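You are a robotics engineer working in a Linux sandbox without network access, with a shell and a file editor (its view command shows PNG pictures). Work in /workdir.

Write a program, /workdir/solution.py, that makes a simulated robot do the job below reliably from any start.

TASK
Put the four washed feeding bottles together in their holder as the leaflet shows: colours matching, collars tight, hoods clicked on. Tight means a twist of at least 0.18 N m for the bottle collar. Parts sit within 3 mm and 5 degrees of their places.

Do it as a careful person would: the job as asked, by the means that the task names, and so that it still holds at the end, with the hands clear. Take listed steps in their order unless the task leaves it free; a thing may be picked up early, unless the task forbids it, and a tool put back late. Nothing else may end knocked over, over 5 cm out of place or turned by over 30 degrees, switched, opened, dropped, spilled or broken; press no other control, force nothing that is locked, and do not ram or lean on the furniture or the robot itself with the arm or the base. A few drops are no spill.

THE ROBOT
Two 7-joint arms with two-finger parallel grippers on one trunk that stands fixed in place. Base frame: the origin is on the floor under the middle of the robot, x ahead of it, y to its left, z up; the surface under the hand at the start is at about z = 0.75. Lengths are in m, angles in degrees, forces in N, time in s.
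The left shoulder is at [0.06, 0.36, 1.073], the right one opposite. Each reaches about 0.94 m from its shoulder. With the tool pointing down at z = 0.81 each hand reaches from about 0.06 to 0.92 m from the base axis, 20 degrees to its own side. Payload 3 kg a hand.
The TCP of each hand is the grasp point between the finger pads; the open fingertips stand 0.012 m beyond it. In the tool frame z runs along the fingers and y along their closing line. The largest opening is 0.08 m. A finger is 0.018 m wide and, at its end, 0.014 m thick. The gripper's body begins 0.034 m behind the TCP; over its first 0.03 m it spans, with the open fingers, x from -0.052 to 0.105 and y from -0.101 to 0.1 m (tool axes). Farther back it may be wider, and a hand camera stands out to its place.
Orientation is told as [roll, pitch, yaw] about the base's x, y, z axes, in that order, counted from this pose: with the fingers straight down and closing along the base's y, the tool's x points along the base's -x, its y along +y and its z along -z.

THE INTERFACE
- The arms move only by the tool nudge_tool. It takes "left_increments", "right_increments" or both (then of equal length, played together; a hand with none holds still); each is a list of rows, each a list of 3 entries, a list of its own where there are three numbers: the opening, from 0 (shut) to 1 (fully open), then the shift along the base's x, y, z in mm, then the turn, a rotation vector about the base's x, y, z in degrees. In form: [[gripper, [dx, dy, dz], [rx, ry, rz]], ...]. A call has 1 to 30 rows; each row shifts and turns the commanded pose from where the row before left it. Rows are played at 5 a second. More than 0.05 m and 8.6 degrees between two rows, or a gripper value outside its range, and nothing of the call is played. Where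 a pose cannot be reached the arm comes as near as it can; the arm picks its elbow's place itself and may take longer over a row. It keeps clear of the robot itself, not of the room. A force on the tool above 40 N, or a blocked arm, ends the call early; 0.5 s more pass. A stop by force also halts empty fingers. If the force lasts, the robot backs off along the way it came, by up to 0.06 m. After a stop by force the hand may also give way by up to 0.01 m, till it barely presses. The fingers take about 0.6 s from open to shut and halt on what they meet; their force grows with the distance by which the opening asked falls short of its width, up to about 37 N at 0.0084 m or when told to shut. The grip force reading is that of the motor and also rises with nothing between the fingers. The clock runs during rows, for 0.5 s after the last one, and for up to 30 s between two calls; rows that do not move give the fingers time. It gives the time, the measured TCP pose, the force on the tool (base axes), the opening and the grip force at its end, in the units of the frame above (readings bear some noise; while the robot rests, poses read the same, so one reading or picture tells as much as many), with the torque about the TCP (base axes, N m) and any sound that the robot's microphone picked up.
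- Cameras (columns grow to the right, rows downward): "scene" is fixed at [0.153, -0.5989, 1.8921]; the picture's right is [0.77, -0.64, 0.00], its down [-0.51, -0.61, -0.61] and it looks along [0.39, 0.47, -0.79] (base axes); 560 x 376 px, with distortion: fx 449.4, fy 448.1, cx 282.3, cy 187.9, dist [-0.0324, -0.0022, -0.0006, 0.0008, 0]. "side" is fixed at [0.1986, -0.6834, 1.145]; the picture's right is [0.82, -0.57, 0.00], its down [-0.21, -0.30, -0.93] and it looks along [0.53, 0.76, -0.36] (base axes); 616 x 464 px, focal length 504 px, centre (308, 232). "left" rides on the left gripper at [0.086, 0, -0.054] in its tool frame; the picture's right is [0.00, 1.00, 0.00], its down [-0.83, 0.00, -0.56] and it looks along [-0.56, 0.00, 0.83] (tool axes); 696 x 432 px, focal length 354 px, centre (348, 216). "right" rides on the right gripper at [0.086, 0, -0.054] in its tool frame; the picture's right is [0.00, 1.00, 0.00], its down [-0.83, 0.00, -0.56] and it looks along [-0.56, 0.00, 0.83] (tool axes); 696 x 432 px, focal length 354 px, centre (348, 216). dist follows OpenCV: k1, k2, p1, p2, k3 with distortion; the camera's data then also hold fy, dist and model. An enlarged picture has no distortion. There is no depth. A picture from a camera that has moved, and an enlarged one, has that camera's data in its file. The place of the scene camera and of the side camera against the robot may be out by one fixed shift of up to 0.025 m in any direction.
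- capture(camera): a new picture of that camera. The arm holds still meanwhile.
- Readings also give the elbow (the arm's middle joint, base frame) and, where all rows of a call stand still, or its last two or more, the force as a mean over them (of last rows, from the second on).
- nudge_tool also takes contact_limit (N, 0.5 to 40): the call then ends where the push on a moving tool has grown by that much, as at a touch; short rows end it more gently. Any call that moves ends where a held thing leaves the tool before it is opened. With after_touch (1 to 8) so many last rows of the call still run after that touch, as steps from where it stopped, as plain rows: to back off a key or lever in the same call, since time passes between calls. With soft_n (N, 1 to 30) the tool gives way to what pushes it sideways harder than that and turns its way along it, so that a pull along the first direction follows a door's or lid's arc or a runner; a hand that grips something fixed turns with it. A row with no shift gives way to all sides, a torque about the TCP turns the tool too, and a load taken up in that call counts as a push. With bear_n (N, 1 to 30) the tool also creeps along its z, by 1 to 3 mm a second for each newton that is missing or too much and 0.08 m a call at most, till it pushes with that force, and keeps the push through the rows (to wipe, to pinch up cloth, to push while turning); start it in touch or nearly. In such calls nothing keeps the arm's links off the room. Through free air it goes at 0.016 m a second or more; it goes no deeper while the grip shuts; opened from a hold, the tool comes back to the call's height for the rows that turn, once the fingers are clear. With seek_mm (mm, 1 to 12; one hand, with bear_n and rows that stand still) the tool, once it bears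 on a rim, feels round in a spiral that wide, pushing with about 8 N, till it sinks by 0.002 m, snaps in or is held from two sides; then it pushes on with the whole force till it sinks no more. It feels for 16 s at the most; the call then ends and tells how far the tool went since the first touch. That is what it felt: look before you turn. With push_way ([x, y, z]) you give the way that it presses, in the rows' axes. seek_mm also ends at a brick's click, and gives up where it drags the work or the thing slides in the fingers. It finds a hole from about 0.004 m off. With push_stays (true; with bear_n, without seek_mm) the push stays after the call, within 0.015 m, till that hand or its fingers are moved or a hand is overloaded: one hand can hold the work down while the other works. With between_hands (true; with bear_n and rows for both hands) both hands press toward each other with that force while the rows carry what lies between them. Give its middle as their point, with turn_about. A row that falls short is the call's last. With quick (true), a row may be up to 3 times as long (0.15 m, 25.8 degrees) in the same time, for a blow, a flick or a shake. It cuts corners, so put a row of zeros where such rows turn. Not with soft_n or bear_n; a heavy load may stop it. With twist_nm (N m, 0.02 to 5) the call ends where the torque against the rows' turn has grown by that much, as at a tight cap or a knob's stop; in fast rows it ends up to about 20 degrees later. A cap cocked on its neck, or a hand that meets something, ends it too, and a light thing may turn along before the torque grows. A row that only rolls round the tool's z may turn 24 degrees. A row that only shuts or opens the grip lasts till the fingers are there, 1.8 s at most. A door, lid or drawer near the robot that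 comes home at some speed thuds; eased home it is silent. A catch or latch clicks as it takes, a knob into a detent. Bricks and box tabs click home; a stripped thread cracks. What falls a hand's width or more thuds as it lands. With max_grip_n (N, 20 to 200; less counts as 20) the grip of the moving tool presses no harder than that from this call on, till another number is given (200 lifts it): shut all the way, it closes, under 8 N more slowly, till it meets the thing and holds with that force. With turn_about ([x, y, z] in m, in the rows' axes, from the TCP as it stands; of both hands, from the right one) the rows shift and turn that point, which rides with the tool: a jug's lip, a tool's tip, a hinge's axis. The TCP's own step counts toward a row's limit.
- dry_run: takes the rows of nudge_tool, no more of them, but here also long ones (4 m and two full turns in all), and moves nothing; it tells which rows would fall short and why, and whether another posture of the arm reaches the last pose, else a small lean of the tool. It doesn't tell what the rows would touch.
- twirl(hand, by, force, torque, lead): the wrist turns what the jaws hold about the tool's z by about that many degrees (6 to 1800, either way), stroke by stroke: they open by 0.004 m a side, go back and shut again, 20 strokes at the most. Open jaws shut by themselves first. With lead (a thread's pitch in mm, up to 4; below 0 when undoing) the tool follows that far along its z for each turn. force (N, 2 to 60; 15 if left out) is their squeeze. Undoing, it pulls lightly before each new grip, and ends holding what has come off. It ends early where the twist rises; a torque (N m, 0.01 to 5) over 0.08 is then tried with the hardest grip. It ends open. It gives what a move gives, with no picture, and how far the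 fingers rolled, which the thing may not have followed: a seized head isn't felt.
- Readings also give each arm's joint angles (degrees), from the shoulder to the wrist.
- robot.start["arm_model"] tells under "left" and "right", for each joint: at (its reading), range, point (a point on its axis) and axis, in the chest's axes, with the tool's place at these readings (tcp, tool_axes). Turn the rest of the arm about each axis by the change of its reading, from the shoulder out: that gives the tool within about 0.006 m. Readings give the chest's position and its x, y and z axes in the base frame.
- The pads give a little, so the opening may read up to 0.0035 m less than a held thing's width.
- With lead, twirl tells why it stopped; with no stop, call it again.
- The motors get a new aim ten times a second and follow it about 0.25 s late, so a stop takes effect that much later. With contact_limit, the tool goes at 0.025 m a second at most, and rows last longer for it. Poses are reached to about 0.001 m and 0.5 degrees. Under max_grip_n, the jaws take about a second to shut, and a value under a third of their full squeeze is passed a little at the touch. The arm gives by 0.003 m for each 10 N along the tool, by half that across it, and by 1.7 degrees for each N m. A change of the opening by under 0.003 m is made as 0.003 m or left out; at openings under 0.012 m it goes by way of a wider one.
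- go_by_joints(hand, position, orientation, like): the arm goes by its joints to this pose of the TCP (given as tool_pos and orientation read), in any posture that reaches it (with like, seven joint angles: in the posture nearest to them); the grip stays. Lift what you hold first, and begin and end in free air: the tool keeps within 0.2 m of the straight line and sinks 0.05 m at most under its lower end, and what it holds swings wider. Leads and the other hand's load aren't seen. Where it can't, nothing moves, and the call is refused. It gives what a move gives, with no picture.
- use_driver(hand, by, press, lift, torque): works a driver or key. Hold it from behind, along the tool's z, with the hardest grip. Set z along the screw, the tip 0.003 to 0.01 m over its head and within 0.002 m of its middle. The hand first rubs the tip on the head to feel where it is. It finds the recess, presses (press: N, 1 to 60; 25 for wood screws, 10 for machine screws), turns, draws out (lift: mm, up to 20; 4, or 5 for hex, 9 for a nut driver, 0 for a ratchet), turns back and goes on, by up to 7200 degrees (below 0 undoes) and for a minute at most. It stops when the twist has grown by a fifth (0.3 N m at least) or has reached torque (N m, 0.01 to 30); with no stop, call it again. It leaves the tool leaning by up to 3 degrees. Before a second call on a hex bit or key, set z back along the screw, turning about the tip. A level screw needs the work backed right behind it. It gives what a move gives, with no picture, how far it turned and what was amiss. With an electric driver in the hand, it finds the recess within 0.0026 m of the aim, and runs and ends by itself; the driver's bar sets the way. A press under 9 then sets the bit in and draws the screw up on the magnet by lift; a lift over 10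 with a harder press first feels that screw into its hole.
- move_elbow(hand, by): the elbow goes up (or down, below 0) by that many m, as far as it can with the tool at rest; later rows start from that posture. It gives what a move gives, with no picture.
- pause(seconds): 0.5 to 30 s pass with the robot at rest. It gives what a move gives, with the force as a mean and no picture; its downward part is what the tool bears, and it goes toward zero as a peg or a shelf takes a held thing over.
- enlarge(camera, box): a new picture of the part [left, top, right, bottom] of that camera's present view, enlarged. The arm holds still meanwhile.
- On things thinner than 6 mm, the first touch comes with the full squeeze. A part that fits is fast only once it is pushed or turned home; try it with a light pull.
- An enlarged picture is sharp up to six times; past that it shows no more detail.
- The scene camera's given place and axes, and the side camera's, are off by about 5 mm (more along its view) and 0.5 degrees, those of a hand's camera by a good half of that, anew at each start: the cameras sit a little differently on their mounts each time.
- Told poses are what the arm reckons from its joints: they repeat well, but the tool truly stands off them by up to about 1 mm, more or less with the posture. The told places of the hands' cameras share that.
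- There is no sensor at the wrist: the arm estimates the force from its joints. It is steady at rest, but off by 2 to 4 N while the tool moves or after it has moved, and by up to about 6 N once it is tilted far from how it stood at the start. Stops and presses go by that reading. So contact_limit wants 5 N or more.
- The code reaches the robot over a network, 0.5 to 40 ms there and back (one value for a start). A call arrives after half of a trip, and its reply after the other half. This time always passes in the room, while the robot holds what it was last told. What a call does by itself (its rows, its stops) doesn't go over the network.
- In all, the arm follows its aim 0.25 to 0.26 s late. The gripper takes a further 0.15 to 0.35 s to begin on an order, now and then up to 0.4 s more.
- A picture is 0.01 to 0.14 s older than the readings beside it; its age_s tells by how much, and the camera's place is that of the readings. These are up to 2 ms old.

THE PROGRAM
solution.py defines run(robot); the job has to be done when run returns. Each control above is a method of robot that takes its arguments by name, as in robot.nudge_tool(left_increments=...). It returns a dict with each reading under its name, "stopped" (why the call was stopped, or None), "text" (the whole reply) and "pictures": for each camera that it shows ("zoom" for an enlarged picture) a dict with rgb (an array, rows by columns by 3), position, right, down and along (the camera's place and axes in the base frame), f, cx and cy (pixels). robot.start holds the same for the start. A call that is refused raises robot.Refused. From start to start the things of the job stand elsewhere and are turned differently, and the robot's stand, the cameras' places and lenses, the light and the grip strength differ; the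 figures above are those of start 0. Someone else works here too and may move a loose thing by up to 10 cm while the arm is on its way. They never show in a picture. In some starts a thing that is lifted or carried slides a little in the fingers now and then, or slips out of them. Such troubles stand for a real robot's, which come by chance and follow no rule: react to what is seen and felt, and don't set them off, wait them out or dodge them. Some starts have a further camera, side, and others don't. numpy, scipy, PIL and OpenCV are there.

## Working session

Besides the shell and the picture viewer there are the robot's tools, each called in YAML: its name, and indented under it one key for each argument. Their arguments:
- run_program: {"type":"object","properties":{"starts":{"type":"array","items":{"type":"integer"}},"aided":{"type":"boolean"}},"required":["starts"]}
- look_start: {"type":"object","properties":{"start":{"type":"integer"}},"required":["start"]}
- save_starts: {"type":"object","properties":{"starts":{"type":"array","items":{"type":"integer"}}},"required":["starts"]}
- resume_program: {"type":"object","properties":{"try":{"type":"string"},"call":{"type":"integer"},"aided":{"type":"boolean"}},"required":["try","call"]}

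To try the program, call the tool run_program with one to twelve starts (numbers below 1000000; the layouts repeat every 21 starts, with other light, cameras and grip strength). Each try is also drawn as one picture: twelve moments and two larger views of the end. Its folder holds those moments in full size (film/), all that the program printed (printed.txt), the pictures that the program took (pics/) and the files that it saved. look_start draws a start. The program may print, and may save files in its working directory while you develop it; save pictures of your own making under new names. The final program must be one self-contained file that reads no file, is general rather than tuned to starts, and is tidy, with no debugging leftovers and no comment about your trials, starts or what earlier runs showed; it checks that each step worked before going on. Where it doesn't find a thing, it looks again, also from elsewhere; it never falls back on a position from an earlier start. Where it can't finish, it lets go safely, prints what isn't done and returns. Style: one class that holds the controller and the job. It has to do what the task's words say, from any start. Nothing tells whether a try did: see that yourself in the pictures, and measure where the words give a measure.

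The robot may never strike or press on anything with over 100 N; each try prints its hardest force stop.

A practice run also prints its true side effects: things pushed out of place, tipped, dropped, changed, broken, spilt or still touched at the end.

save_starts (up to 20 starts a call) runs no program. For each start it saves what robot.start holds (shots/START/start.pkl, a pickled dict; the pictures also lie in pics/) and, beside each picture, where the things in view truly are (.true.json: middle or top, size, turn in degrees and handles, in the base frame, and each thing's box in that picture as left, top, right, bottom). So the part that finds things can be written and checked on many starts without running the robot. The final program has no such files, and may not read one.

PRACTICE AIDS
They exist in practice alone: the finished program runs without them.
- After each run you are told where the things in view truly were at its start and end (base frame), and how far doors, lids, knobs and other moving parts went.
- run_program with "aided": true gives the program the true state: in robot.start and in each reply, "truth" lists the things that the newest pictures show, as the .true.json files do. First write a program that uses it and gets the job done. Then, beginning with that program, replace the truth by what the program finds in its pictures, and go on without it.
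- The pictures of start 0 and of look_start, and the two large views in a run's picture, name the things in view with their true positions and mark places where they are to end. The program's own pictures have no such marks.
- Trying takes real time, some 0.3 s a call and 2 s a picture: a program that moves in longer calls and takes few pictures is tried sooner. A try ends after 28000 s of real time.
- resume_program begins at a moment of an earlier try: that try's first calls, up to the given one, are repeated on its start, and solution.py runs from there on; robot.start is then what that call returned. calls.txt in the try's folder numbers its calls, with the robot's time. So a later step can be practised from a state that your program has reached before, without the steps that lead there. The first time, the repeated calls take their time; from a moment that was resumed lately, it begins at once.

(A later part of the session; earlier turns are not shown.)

```bash
cd /workdir && sed -n 1,330p src/d_job.py
```

```text
PARK = np.array([.33, .45, 1.08])           # where the left hand waits, the right one opposite
# Camera places of the survey, counted from the holder's middle: ahead, to the hand's side, tool yaw and pitch.
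TOUR = [(-.14, .16, 0, 22), (-.14, .40, 0, 22), (.03, .28, 90, 22), (.19, .40, 180, 30), (.17, .14, 180, 30)]
STILL = [0, 0, 0], [0, 0, 0]
SETBACKS = 12                               # so many things may go wrong before the job is given up


class BottleAssembly:
    """Puts the feeding bottles together. A step that fails raises RuntimeError; the table is then surveyed anew."""

    def __init__(self, robot):
        self.robot, self.state = robot, robot.start
        self.arms = {hand: make_arm(robot.start, hand) for hand in SIDE}
        self.lenses = {hand: Record(gain=np.ones(3), shift=np.zeros(3), twist=np.zeros(3)) for hand in SIDE}
        self.asked = {hand: robot.start[hand + '_gripper_width'] for hand in SIDE}
        self.held = dict.fromkeys(SIDE)     # a part with its place in the tool frame
        self.level = set()                  # hands in the posture for holding a bottle from the side
        self.mounted = {colour: [] for colour in COLOURS}
        self.screwed, self.tight = set(), set()
        self.stacks, self.loose, self.fixtures, self.floor = {}, [], [], None
        self.holes, self.failed, self.heard, self.tours = [], [], '', 0

    # ---- moving

    def call(self, control, **arguments):
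        self.state = getattr(self.robot, control)(**arguments)
        self.heard += str(self.state.get('heard') or '')
        return self.state['stopped']

    def pose(self, hand):
        R = Rotation.from_euler('xyz', self.state[hand + '_orientation'], degrees=True).as_matrix() @ DOWNWARD
        return np.array(self.state[hand + '_tool_pos']), R

    def play(self, hand, steps, **options):
        """Play rows of a shift (mm) and a turn (degrees); gives the reason if they were stopped."""
        opening = float(np.clip(self.asked[hand] / .08, 0, 1))
        rows = [[opening, [float(x) for x in shift], [float(x) for x in twist]] for shift, twist in steps]
        for first in range(0, len(rows), 30):
            stopped = self.call('nudge_tool', **{hand + '_increments': rows[first:first + 30]}, **options)
            if stopped:
                return stopped

    def steps(self, hand, start, end, length):
        """Rows of at most this length that lead from one pose to another."""
        p, R = glide(self.arms[hand], start, end, 100)
        count = max(np.linalg.norm(p[-1] - p[0]) / length, angle_between(R[1:], R[:-1]).max() * 99 / 8)
        p, R = glide(self.arms[hand], start, end, int(count) + 2)
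        return list(zip(np.diff(p, axis=0) / MM, np.degrees(rotvec(R[1:] @ R[:-1].swapaxes(1, 2)))))

    def move(self, hand, *poses, length=.04, **options):
        """Go straight from pose to pose; tells whether the last was reached without touching anything."""
        for _ in range(3):
            route = [self.pose(hand), *poses]
            stopped = self.play(hand, [row for start, end in zip(route, route[1:])
                                       for row in self.steps(hand, start, end, length) + [STILL]], **options)
            if not (stopped and 'left the tool' in stopped and self.held[hand]):
                break
            self.check_held(hand, self.look(hand))
            poses = poses[-1:] if len(poses) == 1 else self.route(hand, *poses[-1])
        if stopped and not options:
            raise RuntimeError(f'the {hand} hand was {stopped}')
        return not stopped

    def settle(self, hand, p, R):
        """Take out what is left between a pose and the hand, unless the arm can't get there."""
        self.move(hand, (p, R))
        now = self.pose(hand)
        if np.linalg.norm(now[0] - p) > 3 * MM or angle_between(now[1], R) > 2:
            self.failed.append((hand, p, R))
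            raise RuntimeError(f'the {hand} hand does not reach {p.round(3)}')

    def route(self, hand, p, R):
        """Poses that lead up, across and down to a pose, as low as things allow."""
        start, balls = self.pose(hand), hand_balls(self.asked[hand] if not self.held[hand] else .05, self.held[hand])
        path, axes = glide(self.arms[hand], start, (p, R), 40)
        for height in np.arange(min(start[0][2], p[2]), 1.14, .02):
            ends = at_height(path[[0, -1], :2], height)
            ends[:, 2] = np.maximum(height, path[[0, -1], 2])
            centres = placed(balls, np.linspace(*ends, len(path)), axes)
            if clearance(centres, balls[:, 3], self.things()).min() > .02 and centres[..., 2].min() > MAT + .03:
                break
        else:
            ends[:, 2] = np.maximum(1.05, path[[0, -1], 2])
        return [(ends[0], start[1]), (ends[1], R), (p, R)]

    def travel(self, hand, p, R):
        self.move(hand, *self.route(hand, p, R))
        self.settle(hand, p, R)

    def rise(self, hand, by):
        p, R = self.pose(hand)
        self.move(hand, (p + by * UP, R), length=.02)

    def grip(self, hand, opening):
        """Ask for an opening and wait for it; gives the width that the fingers have then."""
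        self.asked[hand] = opening
        self.play(hand, [STILL] * 3)
        return self.state[hand + '_gripper_width']

    def change_posture(self, hand, p, R, seed=None):
        joints = np.degrees(inverse(self.arms[hand], p[None], R[None], seed)[0][0])
        orientation = Rotation.from_matrix(R @ DOWNWARD).as_euler('xyz', degrees=True)
        if self.call('go_by_joints', hand=hand, position=p.tolist(), orientation=orientation.tolist(), like=joints.tolist()):
            raise RuntimeError(f'the {hand} arm was {self.state["stopped"]}')

    def park(self, hand):
        p, R, now = PARK * [1, SIDE[hand], 1], tool_axes(0), self.pose(hand)
        self.asked[hand] = .08 if not self.held[hand] else self.asked[hand]
        if hand in self.level:
            self.travel(hand, at_height(now[0][:2] - .06 * now[1][:2, 2], PARK[2]), now[1])
            self.change_posture(hand, p, R)
            self.level.remove(hand)
        elif np.linalg.norm(now[0] - p) > .01:
            self.move(hand, (at_height(now[0][:2], max(now[0][2], 1.05)), now[1]), (p, R))

    # ---- seeing

    def look(self, hand):
        self.play(hand, [STILL])
        picture = self.robot.capture(camera=hand)['pictures'][hand]
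        return make_view(picture, self.lenses[hand], self.pose(hand), self.state[hand + '_gripper_width'])

    def view_from(self, hand, eye, yaw, pitch):
        """Take a picture with the camera at this place, or as near to it as the arm reaches."""
        arm, R = self.arms[hand], tool_axes(yaw, pitch)
        places = eye - R @ CAMERA - np.outer(np.arange(0, .3, .02), heading(bearing(arm, eye)))
        reached = inverse(arm, places, np.tile(R, (len(places), 1, 1)))[1]
        self.move(hand, (places[reached.argmax()], R))
        return self.look(hand)

    def rings(self):
        return [stack[0] for stack in self.stacks.values()]

    def centre(self):
        return np.mean([ring.p for ring in self.rings()], 0)

    def things(self):
        return self.loose + self.fixtures + sum(self.stacks.values(), []) + ([holder_base(self.rings())] if self.stacks else [])

    def locate_holder(self, views):
        """Find the rings, or the bottles that stand in them; tells whether that worked."""
        anchors = [search('bottle' if self.mounted[colour] else 'ring', colour, views, [view.clear for view in views],
                          self.centre() if self.stacks else (.65, .03), .25 if self.stacks else (.3, .4)) for colour in COLOURS]
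        row = row_of_rings(anchors)
        if row is not None:
            self.stacks = {colour: stack_up(make_part('ring', colour, foot), self.mounted[colour])
                           for colour, foot in zip(COLOURS, row)}
        return row is not None

    def find_holder(self):
        views = []
        self.park('right')
        self.park('left')
        for x, y in (.5, .05), (.6, -.05), (.6, .2), (.42, 0):
            views.append(self.view_from('left', np.array([x, y, 1.2]), 0, 12))
            self.calibrate(views)
            if self.locate_holder(views):
                return
        raise RuntimeError('the holder is not to be seen')

    def calibrate(self, views):
        """Set the colour balance and the rough place of the camera that took these views."""
        views[0].lens.gain, views[0].lens.shift = balance(views), pad_shift(views)
        for view in views:
            develop(view)

    def tour(self):
        """Pictures of the table from both hands, each time from somewhat different places."""
        views, random = [], np.random.default_rng(self.tours)
        for hand in sorted(SIDE, key=lambda hand: -self.pose(hand)[0][0]):
            self.park(OTHER[hand])
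            self.rise(hand, max(1.05 - self.pose(hand)[0][2], 0))
            for ahead, aside, yaw, pitch in TOUR:
                eye = at_height(self.centre()[:2] + [ahead, aside * SIDE[hand]], 1.12)
                eye += random.uniform([-.05, -.06, 0], [.02, .1, .08]) * (self.tours > 0)
                views.append(self.view_from(hand, eye, -SIDE[hand] * yaw, pitch))
            if not self.tours:
                self.calibrate(views[-len(TOUR):])
        self.tours += 1
        return views

    def wanted(self):
        """Kind and colour of each part that is neither mounted nor known to lie on the table."""
        wanted = [(kind, TINTS.get(kind, colour)) for kind in ('bottle', 'collar', 'hood', 'teat', 'tube')
                  for colour in COLOURS if kind not in self.mounted[colour]]
        for part in self.loose:
            wanted.remove((part.kind, part.colour))
        return wanted

    def locate_parts(self, views):
        """Search the table for the wanted parts, taking the clear sightings first."""
        for least in .72, .45:
            for kind, colour in self.wanted():
                known = self.things()
                part = search(kind, colour, views, [unexplained(view, known) for view in views],
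                              self.centre() + [.02, 0, 0], (.32, .57), known)
                if part and part.score > least:
                    refine(part, views, known, 4 * MM, (9, 9, 9, 20, 20, 20))
                    if part.quality > .2:
                        self.loose.append(part)

    def locate_fixtures(self, views):
        """The leaflet, the drying blocks, and bounds for the hands on both sides of the table."""
        centre = self.centre()
        walls = [make_box(centre + [0, side * .78, 0], np.eye(3), (1, .1, 1)) for side in (1, -1)]
        self.fixtures = [find_leaflet(views, centre), *walls]
        self.holes += find_holes(views, [unexplained(view, self.things()) for view in views], centre, (.3, .5))
        standing = [part.p[:2] for part in self.loose if part.kind == 'tube' and part.a[2] > .95]
        self.fixtures += row_of_blocks(self.holes + standing)

    def survey(self):
        """Look over the whole table and work out where everything is."""
        if not self.stacks:
            self.find_holder()
        views, lenses = self.tour(), list(self.lenses.values())
        if not self.follow_holder(views, 8 * MM) and not (self.locate_holder(views) and self.follow_holder(views, 8 * MM)):
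            self.stacks = {}
            raise RuntimeError('the holder is not where it was')
        fit([[ring] for ring in self.rings()], views, self.things(), 0, (2, 2, .3, .2, .2, 1), lenses=lenses)
        self.loose = [part for part in self.loose if showing(part, views, self.things()) > .6]
        if not self.fixtures:
            self.locate_fixtures(views)
        self.locate_parts(views)
        fit([[part] for part in self.loose + self.rings()], views, self.things(), 0, (3, 3, 1, 2, 2, 2), lenses=lenses)
        self.locate_fixtures(views)
        self.floor = map_floor(views, [unexplained(view, self.things()) for view in views], self.centre())
        self.square_rings()

    def square_rings(self):
        """Set the rings upright on the plate again, in one evenly spaced row."""
        centre, way = self.centre(), unit((self.rings()[-1].p - self.rings()[0].p) * [1, 1, 0])
        for k, ring in enumerate(self.rings()):
            ring.p, ring.a = at_height((centre + (k - 1.5) * RING_PITCH * way)[:2], PLATE), UP

    def follow_holder(self, views, reach, around=()):
        """Fit the holder as a whole, with what stands in it; tells whether it shows there."""
        parts = sum(self.stacks.values(), [])
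        fit([parts], views, self.things() + list(around), reach, (9, 9, .02, .02, .02, 4))
        return max(part.quality for part in parts) > .3

    def follow_stack(self, colour, view, around=()):
        """Fit the holder, then one bottle in its ring with all that is mounted on it."""
        if not self.follow_holder([view], 3 * MM, around):
            raise RuntimeError('the holder is not where it was')
        ring, *parts = self.stacks[colour]
        if parts:
            fit([parts], [view], self.things() + list(around), 0, (2, 2, .02, .02, .02, .02))
        return (parts or [ring])[0].p

    def check_held(self, hand, view):
        """Measure how the part sits in the hand; gives it in the base frame."""
        (p, R), hold = view.tool, self.held[hand]
        for reach, doubt in (2 * MM, (3, .4, 3, 1.5, 6, 1.5)), (12 * MM, (12, 1, 12, 3, 25, 3)):
            part = make_part(hold.kind, hold.colour, p + R @ hold.p, R @ hold.a)
            if hold.grip.ask:
                part.squash = np.eye(3) - max(1 - view.opening / hold.grip.width, 0) * np.outer(R[:, 1], R[:, 1])
            fit([[part]], [view], (), reach, doubt, (p, R))
            if part.quality > .3 and abs(view.opening - hold.grip.width) < 7 * MM:
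                hold.p, hold.a = (part.p - p) @ R, part.a @ R
                return part
        self.held[hand] = None
        raise RuntimeError(f'the {hold.kind} is not in the {hand} hand')

    # ---- planning

    def options(self, hand, holds, goal, R=DOWNWARD):
        """Tool poses at which the holds meet the goal, and their costs."""
        own = [goal] + [part for stack in self.stacks.values() for part in stack
                        if np.linalg.norm((stack[0].p - goal.p)[:2]) < .02]
        others = [thing for thing in self.things() if all(thing is not part for part in own)]
        p, R, cost = approaches(self.arms[hand], holds, goal, others, own, self.floor, R)
        for failed_hand, place, axes in self.failed:
            near = np.linalg.norm((p - place)[..., :2], axis=2) < .02
            cost += 4 * (failed_hand == hand) * near * (np.sum(R * axes, (2, 3)) > 1 + 2 * np.cos(np.radians(40)))
        return p, R, cost

    def hold_costs(self, goal):
        """For each hand and each way to hold the part: what it costs to be at the goal."""
        return np.array([self.options(hand, HOLDS[goal.kind], goal)[2].min(1) for hand in SIDE])

    def seat(self, kind, colour):
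        """The part as it is to be let go on a bottle or in its ring."""
        foot = self.stacks[colour][kind != 'bottle'].p
        return make_part(kind, TINTS.get(kind, colour), at_height(foot[:2], PLATE + SEATS[kind] + THREAD * (kind == 'collar')))

    def resting_place(self, part, first, last=0., avoid=()):
        """A place on the table that the part can be moved to and on from, with the costs of that first move.
        first and last are the hold costs where it is and where it has to go."""
        things = [thing for thing in self.things() if thing is not part] + list(avoid)
        shape, best = SHAPES[part.kind], (np.inf, None, None)
        for spot in free_spots(self.floor, things, self.centre() - [.12, 0, 0], np.hypot(shape.radius, shape.height / 2)):
            toward = bearing(self.arms['left' if spot[1] > self.centre()[1] - .05 else 'right'], spot) + np.pi
            rests = [(LYING[part.kind], toward + angle) for angle in (0, .9, -.9)]
            for tilt, angle in [(0, 0)] * (part.kind != 'tube') + rests * (part.kind == 'tube' or part.a[2] < .5):
                rest = resting(part, spot, tilt, angle)
                there = self.hold_costs(rest)
                total = np.min(first + there) + np.min(there + last) + 3 * (tilt > 0)
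                if total < best[0]:
                    best = total, rest, first + there
            if best[0] < 15:
                break
        if best[1] is None:
            raise RuntimeError(f'there is no way to move the {part.colour} {part.kind}')
        return best[1:]

    # ---- handling

    def hover(self, hand, hold, goal, lift, look):
        """Bring the hand over the best pose for the goal, look, and follow until it is there; gives that pose.
        look takes a view and gives the goal as it is then known."""
        for attempt in range(4):
            now = self.pose(hand)
            p, R, cost = (column[0] for column in self.options(hand, [hold], goal, now[1]))
            best = np.argmin(cost + angle_between(R, now[1]) / 200 + .7 * attempt * (np.arange(len(R)) > 0))
            if cost[best] == np.inf:
                self.failed.append((hand, *now))
                raise RuntimeError(f'the {hand} hand has no room at the {goal.colour} {goal.kind}')
            if attempt and angle_between(R[best], now[1]) < 6 and np.linalg.norm(p[best] + lift * UP - now[0]) < .012:
                return p[best], R[best]
            self.travel(hand, p[best] + lift * UP, R[best])
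            goal = look(self.look(hand))
        raise RuntimeError(f'the {goal.colour} {goal.kind} does not keep its place')

    def descend(self, hand, p, R):
        """Go down gently to a pose; gives how far above it the hand touched something."""
        self.move(hand, (p, R), length=3 * MM, contact_limit=7)
        return self.pose(hand)[0][2] - p[2]

    def close_on(self, hand, hold, part):
        """Look closely at a part, come down on it and grip it."""
```

```bash
cd /workdir && sed -n 331,645p src/d_job.py; cat dev/logging_tail.py
```

```text
        def look(view):
            refine(part, [view], self.things(), 5 * MM, (6, 6, .7, 5, 5, 5))
            if part.quality < .25:
                raise RuntimeError(f'the {part.colour} {part.kind} is not where it was')
            return part

        self.park(OTHER[hand])
        self.asked[hand] = .08
        p, R = self.hover(hand, hold, part, HOVER, look)
        self.asked[hand] = hold.grip.clear
        self.move(hand, (p + HOVER * UP, R))
        self.move(hand, (p + .03 * UP, R), length=.01, contact_limit=8)
        self.settle(hand, p + .03 * UP, R)
        if self.descend(hand, p, R) > 2.5 * MM or abs(self.grip(hand, hold.grip.ask) - hold.grip.width) > 5 * MM:
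            self.failed.append((hand, p, R))
            self.let_go(hand, hold.grip.clear)
            raise RuntimeError(f'the {hand} hand missed the {part.colour} {part.kind}')

    def let_go(self, hand, opening):
        self.held[hand] = None
        self.grip(hand, opening)
        self.rise(hand, HOVER)
        self.grip(hand, .08)

    def take(self, part, costs):
        """Pick a part up by the cheapest hand and hold; gives that hand."""
        row, column = np.unravel_index(costs.argmin(), costs.shape)
        hand, hold = list(SIDE)[row], HOLDS[part.kind][column]
        self.close_on(hand, hold, part)
        p, R = self.pose(hand)
        a = unit(part.a @ R * [1, 0, 1])
        self.held[hand] = Record(kind=part.kind, colour=part.colour, grip=hold.grip, a=a, p=(part.p - p) @ R * [1, 0, 1])
        self.loose = [other for other in self.loose if other is not part]
        self.rise(hand, HOVER)
        self.check_held(hand, self.look(hand))
        return hand

    def set_down(self, hand, rest):
        """Put the held part on the table."""
        def look(view):
            self.check_held(hand, view)
            return rest

        grip = self.held[hand].grip
        p, R = self.hover(hand, self.held[hand], rest, .03, look)
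        self.settle(hand, p + .02 * UP, R)
        self.descend(hand, p, R)
        self.loose.append(rest)
        self.let_go(hand, grip.clear)

    def insert(self, hand, colour):
        """Put the held part in its place on a bottle or in its ring, and check that it sits there."""
        def look(view):
            self.follow_stack(colour, view, [self.check_held(hand, view)])
            return self.seat(kind, colour)

        kind, grip = self.held[hand].kind, self.held[hand].grip
        top = max(part.p[2] + SHAPES[part.kind].height for part in self.stacks[colour])
        lift = top - self.seat(kind, colour).p[2] + .015
        for _ in range(3):
            p, R = self.hover(hand, self.held[hand], self.seat(kind, colour), lift, look)
            for _ in range(2):
                self.settle(hand, p + (lift - .008) * UP, R)
            short = self.descend(hand, p, R)
            if 3 * MM < short < .016 and kind in ('collar', 'hood'):
                self.play(hand, [STILL] * 5, bear_n=8, seek_mm=3, push_way=[0, 0, -1])
                short = self.pose(hand)[0][2] - p[2]
            if short < 4 * MM:
                break
            self.rise(hand, lift - short)
        else:
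            self.failed.append((hand, p, R))
            raise RuntimeError(f'the {kind} does not go onto the {colour} place')
        clicked = kind != 'hood' or self.press_home(hand)
        part = self.seat(kind, colour)
        self.loose.append(part)
        self.let_go(hand, grip.clear)
        self.check_seated(hand, part, colour)
        if not clicked:
            raise RuntimeError(f'the {colour} hood did not click')
        self.loose.pop()
        self.mounted[colour].append(kind)
        self.stacks[colour].append(self.seat(kind, colour))

    def check_seated(self, hand, part, colour):
        view = self.look(hand)
        self.follow_stack(colour, view)
        fit([[part]], [view], self.things(), 3 * MM, (2, 2, 2, 4, 4, 4))
        off = part.p - self.seat(part.kind, colour).p
        if part.quality < .2 or np.linalg.norm(off) > 4 * MM or tilt_of(part.a) > 6:
            raise RuntimeError(f'the {part.kind} does not sit right on the {colour} place')

    def press_home(self, hand):
        """Push the held hood down till it clicks; tells whether it did."""
        self.heard = ''
        self.grip(hand, 0)
        for force in 22, 26, 30:
            if 'snap' not in self.heard:
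                self.play(hand, [STILL] * 10, bear_n=force, push_way=[0, 0, -1])
        self.play(hand, [STILL] * 8, bear_n=1, push_way=[0, 0, -1])
        return 'snap' in self.heard

    def mount(self, kind):
        """Bring the easiest part of this kind to its place, or else one to where it can be taken better."""
        seats = {colour: self.hold_costs(self.seat(kind, colour)) for colour in COLOURS if kind not in self.mounted[colour]}
        parts = [(part, self.hold_costs(part)) for part in self.loose if part.kind == kind]
        jobs = [(part, colour, first, last) for part, first in parts for colour, last in seats.items()
                if part.colour == TINTS.get(kind, colour)]
        if not jobs:
            raise RuntimeError(f'a {kind} is not to be seen')
        part, colour, first, last = min(jobs, key=lambda job: (np.min(job[2] + job[3]), np.min(job[2])))
        if np.min(first + last) < np.inf:
            self.insert(self.take(part, first + last), colour)
        else:
            rest, costs = self.resting_place(part, first, last)
            self.set_down(self.take(part, costs), rest)

    # ---- the collars

    def make_room(self):
        """Slide the empty holder a little if both hands could not otherwise work on each bottle."""
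        move = holder_shift(self.arms, self.rings(), self.loose, self.fixtures, self.floor)
        if move is None or not np.any(move):
            return
        ring, centre, (shift, twist) = self.rings()[1], self.centre(), move
        costs = self.hold_costs(ring)
        row, column = np.unravel_index(costs.argmin(), costs.shape)
        hand, hold = list(SIDE)[row], HOLDS['ring'][column]
        self.close_on(hand, hold, ring)
        p, R = self.pose(hand)
        self.move(hand, (centre + shift + turn(twist) @ (p - centre), turn(twist) @ R), length=3 * MM, contact_limit=8)
        twist = rotvec(self.pose(hand)[1] @ R.T) * UP
        shift_parts(self.rings(), (self.pose(hand)[0] - p) * [1, 1, 0], twist, p)
        self.square_rings()
        self.let_go(hand, hold.grip.clear)
        if not self.follow_holder([self.look(hand)], 4 * MM):
            raise RuntimeError('the holder did not follow the hand')

    def over_collar(self, hand, colour, R):
        """Look at a bottle from above and put the open fingers round its collar; gives the place of the TCP."""
        self.asked[hand] = .08
        self.travel(hand, at_height(self.stacks[colour][1].p[:2], PLATE + COLLAR_GRIP + HOVER), R)
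        p = at_height(self.follow_stack(colour, self.look(hand))[:2], PLATE + COLLAR_GRIP)
        self.asked[hand] = GRIPS['collar'][0].clear
        for _ in range(2):
            self.settle(hand, p + .035 * UP, R)
        if self.descend(hand, p, R) > 3 * MM:
            self.rise(hand, HOVER)
            raise RuntimeError(f'something is in the way at the {colour} collar')
        return p

    def run_down(self, colour):
        """Screw a collar down its thread, till it goes no lower and the bottle turns with it."""
        foot, grip = self.stacks[colour][1].p, GRIPS['collar'][0]
        hand = min(SIDE, key=lambda hand: np.linalg.norm(foot - self.arms[hand].point[1]))
        R = tool_axes(np.degrees(bearing(self.arms[hand], foot) + SIDE[hand] * self.arms[hand].limits[6].mean()) + 127)
        self.park(OTHER[hand])
        p = self.over_collar(hand, colour, R) + MM * UP
        for stroke in range(6):
            self.move(hand, (p, R))
            self.grip(hand, 0)
            self.play(hand, [STILL] * 4, bear_n=6)
            high = self.pose(hand)[0][2]
            self.play(hand, [([0, 0, 0], [0, 0, -8.4])] * 30, bear_n=6)
            sunk, p = high - self.pose(hand)[0][2], at_height(self.pose(hand)[0][:2], p[2])
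            self.play(hand, [([0, 0, 2], [0, 0, 0])])
            self.grip(hand, grip.clear)
            self.move(hand, (p, self.pose(hand)[1]))
            if stroke > 1 and sunk < 1.2 * MM:
                break
        self.let_go(hand, grip.clear)
        collar = self.stacks[colour][-1]
        collar.p = at_height(collar.p[:2], PLATE + SEATS['collar'])
        self.screwed.add(colour)

    def clear_front(self):
        """Move the parts away that stand where a hand has to go to hold a bottle from the side."""
        plate = holder_base(self.rings())
        front = make_box(plate.p - .17 * plate.axes[0], plate.axes, (.17, .24, .1))
        for part in list(self.loose):
            if gap_to(front, part.p) < .03 and any(
                    stance(self.arms, self.stacks, colour, self.fixtures + [part], self.floor)[0] >
                    stance(self.arms, self.stacks, colour, self.fixtures, self.floor)[0] + 1
                    for colour in COLOURS if colour not in self.tight):
                rest, costs = self.resting_place(part, self.hold_costs(part), avoid=[front])
                self.set_down(self.take(part, costs), rest)

    def twist(self, hand):
        """Turn the gripped collar against the other hand till both feel it tight; tells whether they did."""
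        def torques():
            return np.array([self.state[hand + '_torque'][2], -self.state[OTHER[hand] + '_torque'][2]])

        before = torques()
        for step in range(1, 13):
            if self.play(hand, [([0, 0, 0], [0, 0, -1])] * 2 + [STILL] * 3):
                return False
            felt = torques() - before
            if step >= 4 and felt.mean() > .5 and felt.min() > .35:
                return True
        return False

    def tighten(self):
        """Tighten the easiest collar that is left, with one hand holding its bottle from the side."""
        stances = {colour: stance(self.arms, self.stacks, colour, self.loose + self.fixtures, self.floor)
                   for colour in COLOURS if colour not in self.tight}
        colour = min(stances, key=lambda colour: stances[colour][0] - 2 * (stances[colour][1] in self.level))
        _, steady, angle = stances[colour]
        if steady is None:
            raise RuntimeError(f'there is no room to hold the {colour} bottle')
        hand, (p, R) = OTHER[steady], (column[0] for column in side_poses(self.stacks[colour], np.array([angle])))
        if steady not in self.level:
            self.park(hand)
            self.park(steady)
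            self.level.add(steady)
            self.change_posture(steady, at_height(p[:2] - .06 * R[:2, 2], PARK[2]), R, SIDE_POSTURE)
        self.travel(steady, p + .14 * UP, R)
        self.follow_stack(colour, self.look(steady))
        p = side_poses(self.stacks[colour], np.array([angle]))[0][0]
        self.asked[steady] = .066
        self.settle(steady, p + .12 * UP, R)
        self.move(steady, (p, R), length=5 * MM, contact_limit=8)
        gripped = abs(self.pose(steady)[0][2] - p[2]) < 4 * MM and abs(self.grip(steady, 0) - .05) < 5 * MM
        for _ in range(4 * gripped):
            R = tool_axes(angle + 192)
            if self.pose(hand)[0][2] > PLATE + COLLAR_GRIP + .02:
                self.move(hand, (at_height(p[:2], 1.06), R))
                top = self.over_collar(hand, colour, R)
            self.move(hand, (top, R))
            self.grip(hand, 0)
            tight = self.twist(hand)
            self.grip(hand, GRIPS['collar'][0].clear)
            if tight:
                self.tight.add(colour)
                break
        self.free_hands()
        if colour not in self.tight:
            self.screwed.discard(colour)
            raise RuntimeError(f'the {colour} collar did not get tight')

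    def free_hands(self):
        """Open both hands and lift them clear, the one on the collar first."""
        for hand in sorted(SIDE, key=lambda hand: hand in self.level):
            height = self.pose(hand)[0][2]
            if not self.held[hand] and height < .94:
                self.grip(hand, min(self.state[hand + '_gripper_width'] + .012, .08) if self.asked[hand] < .05 else self.asked[hand])
                self.rise(hand, (.95 if hand in self.level else 1.06) - height)

    # ---- the job

    def left_to_do(self):
        """The steps that are not done, in the leaflet's order."""
        steps = []
        for kind in STEPS:
            steps += [(kind, colour) for colour in COLOURS if kind not in self.mounted[colour]]
            if kind == 'collar':
                steps += [('tightening', colour) for colour in COLOURS if colour not in self.tight]
        return steps

    def next_step(self):
        step = self.left_to_do()[0][0]
        unscrewed = [colour for colour in COLOURS if 'collar' in self.mounted[colour] and colour not in self.screwed]
        if step != 'tightening' or unscrewed:
            for hand in list(self.level):
                self.park(OTHER[hand])
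                self.park(hand)
        if unscrewed:
            self.run_down(unscrewed[0])
        elif step == 'tightening':
            if not self.level:
                self.clear_front()
            self.tighten()
        else:
            self.mount(step)

    def let_go_safely(self):
        """Put down whatever is held, and take the hands out of the way."""
        self.free_hands()
        for hand in SIDE:
            if self.held[hand]:
                p, R = self.pose(hand)
                hold = self.held[hand]
                part = make_part(hold.kind, hold.colour, p + R @ hold.p, R @ hold.a)
                first = np.full((2, len(HOLDS[hold.kind])), np.inf)
                first[list(SIDE).index(hand), np.argmax([(other.grip is hold.grip) * (2 + other.a @ hold.a)
                                                         for other in HOLDS[hold.kind]])] = 0
                self.set_down(hand, self.resting_place(part, first)[0])
        for hand in sorted(SIDE, key=lambda hand: hand in self.level):
            self.park(hand)

    def run(self):
        for _ in range(SETBACKS):
            try:
                self.let_go_safely()
                self.survey()
                if self.wanted() and self.tours == 1:
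                    self.survey()
                if not any(self.mounted.values()):
                    self.make_room()
                while self.left_to_do():
                    self.next_step()
                break
            except (RuntimeError, self.robot.Refused) as trouble:
                print('Setback:', trouble)
        try:
            self.let_go_safely()
        except (RuntimeError, self.robot.Refused) as trouble:
            print('The hands could not be cleared:', trouble)
        left = ', '.join(f'{step} ({colour})' for step, colour in self.left_to_do())
        print(f'Not done: {left}' if left else 'All four bottles are put together.')


def run(robot):
    BottleAssembly(robot).run()


# ================= development logging =================
import pickle, time, traceback, os
np.set_printoptions(precision=4, suppress=True, linewidth=200)
_J = Record(job=None, n=0, calls=0, quiet=0)
def _t(): return f"[{_J.calls} t{_J.job.state['clock']:.0f}]"
def _d(p): return f"{p.kind}/{p.colour} {(p.p / MM).round(1)} t{tilt_of(p.a):.0f} q{p.quality:.2f}"
def _draw(v, parts, name):
    im = np.clip(v.rgb * v.lens.gain, 0, 255).astype(np.uint8)
    for p in parts:
        if p.kind == 'box': continue
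        P, N, T, s = outline(p, v.eye, max(1.5 * MM, np.linalg.norm(p.p - v.eye) / 70)); k = ~hidden(P, v.eye, [o for o in parts if o is not p and o.kind != 'box'])
        for (x, y), f in zip(project(v, P[k]), s[k]):
            if abs(x) < 3000 and abs(y) < 3000: cv2.circle(im, (int(x * 16), int(y * 16)), 12, (255, 0, 0) if f else (0, 255, 255), -1, cv2.LINE_AA, 4)
    cv2.putText(im, name, (4, 16), 0, .55, (255, 0, 255), 2)
    cv2.imwrite(f'v_{name}.jpg', im[..., ::-1], [cv2.IMWRITE_JPEG_QUALITY, 80])
class _Counted:
    def __init__(s, r): s.r = r; s.start = r.start; s.Refused = r.Refused
    def __getattr__(s, n):
        def f(**k):
            _J.calls += 1; r = getattr(s.r, n)(**k)
            if r.get('truth'): _J.truth = r['truth']
            return r
        return f
def _truth(p):
    T = [t for t in getattr(_J, 'truth', []) if {'bottle': 'feeding', 'ring': 'xx'}.get(p.kind, p.kind) in t['name']]
    if not T: return ''
    t = min(T, key=lambda t: np.linalg.norm(middle(p) - t['centre'])); e = (middle(p) - t['centre']) / MM
    return f" ERR {e.round(1)} tilt {t['tilt']}" if np.linalg.norm(e) < 25 else ''
class Logged(BottleAssembly):
    def __init__(s, robot):
        super().__init__(_Counted(robot)); _J.job = s; s.last = None; s.inhand = []
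    def call(s, control, **k):
        st = super().call(control, **k)
        if st or s.state.get('heard'):
            h = k.get('hand') or [h for h in SIDE if h + '_increments' in k][0]
            print(_t(), '   stop', (st or '')[:130].split('; the comm')[0], s.state.get('heard'), s.state[h + '_tool_pos'], 'F', s.state[h + '_force'], 'w', s.state[h + '_gripper_width'])
        return st
    def flush(s):
        if s.last:
            v, name = s.last; s.last = None; _draw(v, s.loose + sum(s.stacks.values(), []) + s.inhand, name); s.inhand = []
    def play(s, hand, steps, **k):
        s.flush(); r = super().play(hand, steps, **k)
        if 'bear_n' in k: print(_t(), '   bear', k, s.state[hand + '_tool_pos'], 'F', s.state[hand + '_force'], 'w', s.state[hand + '_gripper_width'], [l[:200] for l in s.state['text'].split('\n') if not l.startswith(('left', 'right', 'chest', 'clock', 'truth'))] if 'seek_mm' in k else '')
        return r
    def look(s, hand):
        v = super().look(hand); v.n = _J.calls; v.hand = hand; s.last = v, f'{_J.calls:04d}'
        _J.views[v.n] = (hand, v.tool, v.opening); return v
    def tour(s):
        s.views = super().tour(); return s.views
    def survey(s):
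        t = time.process_time(); super().survey()
        print(_t(), 'SURVEY', s.centre(), len(s.fixtures) - 3, 'blocks; wanted', s.wanted(), f'cpu {time.process_time() - t:.0f}', [(l.shift / MM).round(1) for l in s.lenses.values()])
        print('   weak:', [_d(p) + f' s{getattr(p, "score", 0):.2f}' for p in s.loose if p.quality < .35 or getattr(p, 'score', 1) < .65])
        for v in s.views: _draw(v, s.loose + sum(s.stacks.values(), []), f'{v.n:04d}')
        s.last = None; s.dump()
    def dump(s):
        pickle.dump({k: v for k, v in vars(s).items() if k not in ('robot', 'state', 'views', 'last', 'inhand') and (k != 'floor' or _J.floor is not v)}, open(f'state_{_J.calls:04d}.pkl', 'wb')); _J.floor = s.floor
        pickle.dump(_J.views, open('views.pkl', 'wb'))
    def next_step(s):
        s.flush(); s.dump(); print(_t(), 'STEP', s.left_to_do()[0][0])
        try: super().next_step()
        except Exception: s.flush(); s.dump(); print(_t(), 'FAILED'); raise
    def close_on(s, hand, hold, part):
        was = middle(part); print(_t(), ' take', hand, _d(part), f'slant {np.degrees(np.arctan2(hold.a[0], -hold.a[2])):.0f} w{hold.grip.width}')
        try: super().close_on(hand, hold, part)
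        finally: print(_t(), '   seen', _d(part), 'moved', ((middle(part) - was) / MM).round(1), _truth(part), 'tool', s.state[hand + '_orientation'], 'w', s.state[hand + '_gripper_width'], s.state[hand + '_grasp_force'])
    def check_held(s, hand, view):
        h = s.held[hand]; p, a = h.p, h.a; part = super().check_held(hand, view); s.inhand = [part]
        print(_t(), f'   held d{((h.p - p) / MM).round(1)} da{np.degrees(np.cross(a, h.a)).round(1)} q{part.quality:.2f} w{view.opening}', _truth(part)); return part
    def follow_stack(s, colour, view, around=()):
        k = s.stacks[colour]; was = k[len(k) > 1].p; p = super().follow_stack(colour, view, around)
        print(_t(), f'   stack {colour} {(p / MM).round(1)} d{((p - was) / MM).round(1)} off-ring {((p - k[0].p) / MM).round(1)[:2]} q', [round(float(x.quality), 2) for x in k], _truth(k[len(k) > 1])); return p
    def descend(s, hand, p, R):
        r = super().descend(hand, p, R); print(_t(), f'   down {((s.pose(hand)[0] - p) / MM).round(1)} F', s.state[hand + '_force'], f'tilt {tilt_of(-R[:, 2]):.0f}'); return r
    def check_seated(s, hand, part, colour):
        try: super().check_seated(hand, part, colour)
        finally: print(_t(), '   seated', _d(part), 'off', ((part.p - s.seat(part.kind, colour).p) / MM).round(1), _truth(part))
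    def set_down(s, hand, rest):
        print(_t(), ' set down', _d(rest)); super().set_down(hand, rest)
    def make_room(s):
        c = s.centre(); super().make_room(); print(_t(), 'ROOM', ((s.centre() - c) / MM).round(1), [round(float(stance(s.arms, {k: stack_up(v[0], ('bottle', 'teat')) for k, v in s.stacks.items()}, c, s.fixtures, s.floor)[0]), 1) for c in COLOURS])
    def twist(s, hand):
        log, play = [], s.play
        def spy(*a, **k):
            r = play(*a, **k); log.append((s.state[hand + '_torque'][2], s.state[OTHER[hand] + '_torque'][2])); return r
        log.append((s.state[hand + '_torque'][2], s.state[OTHER[hand] + '_torque'][2])); s.play = spy
        try: r = super().twist(hand)
        finally: del s.play
        print(_t(), '   twist', hand, r, log, 'F', s.state[hand + '_force'], s.state[OTHER[hand] + '_force'], s.state[OTHER[hand] + '_joint angles']); return r
def run(robot):
    _J.views = {}; _J.floor = None
    job = Logged(robot)
    if RESUME:
        import glob
        for f in sorted(glob.glob(f'/workdir/runs/{RESUME[0]}/state_*.pkl')):
            if int(f[-8:-4]) <= RESUME[1]: vars(job).update(pickle.load(open(f, 'rb')))
        _J.calls = RESUME[1]; skip = [1, 1]
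        for k, n in enumerate(('let_go_safely', 'survey')):
            def once(k=k, n=n): delattr(job, n)
            setattr(job, n, once)
    try: job.run()
    except Exception: traceback.print_exc(file=__import__('sys').stdout)
    job.flush(); print(_t(), 'END')
```

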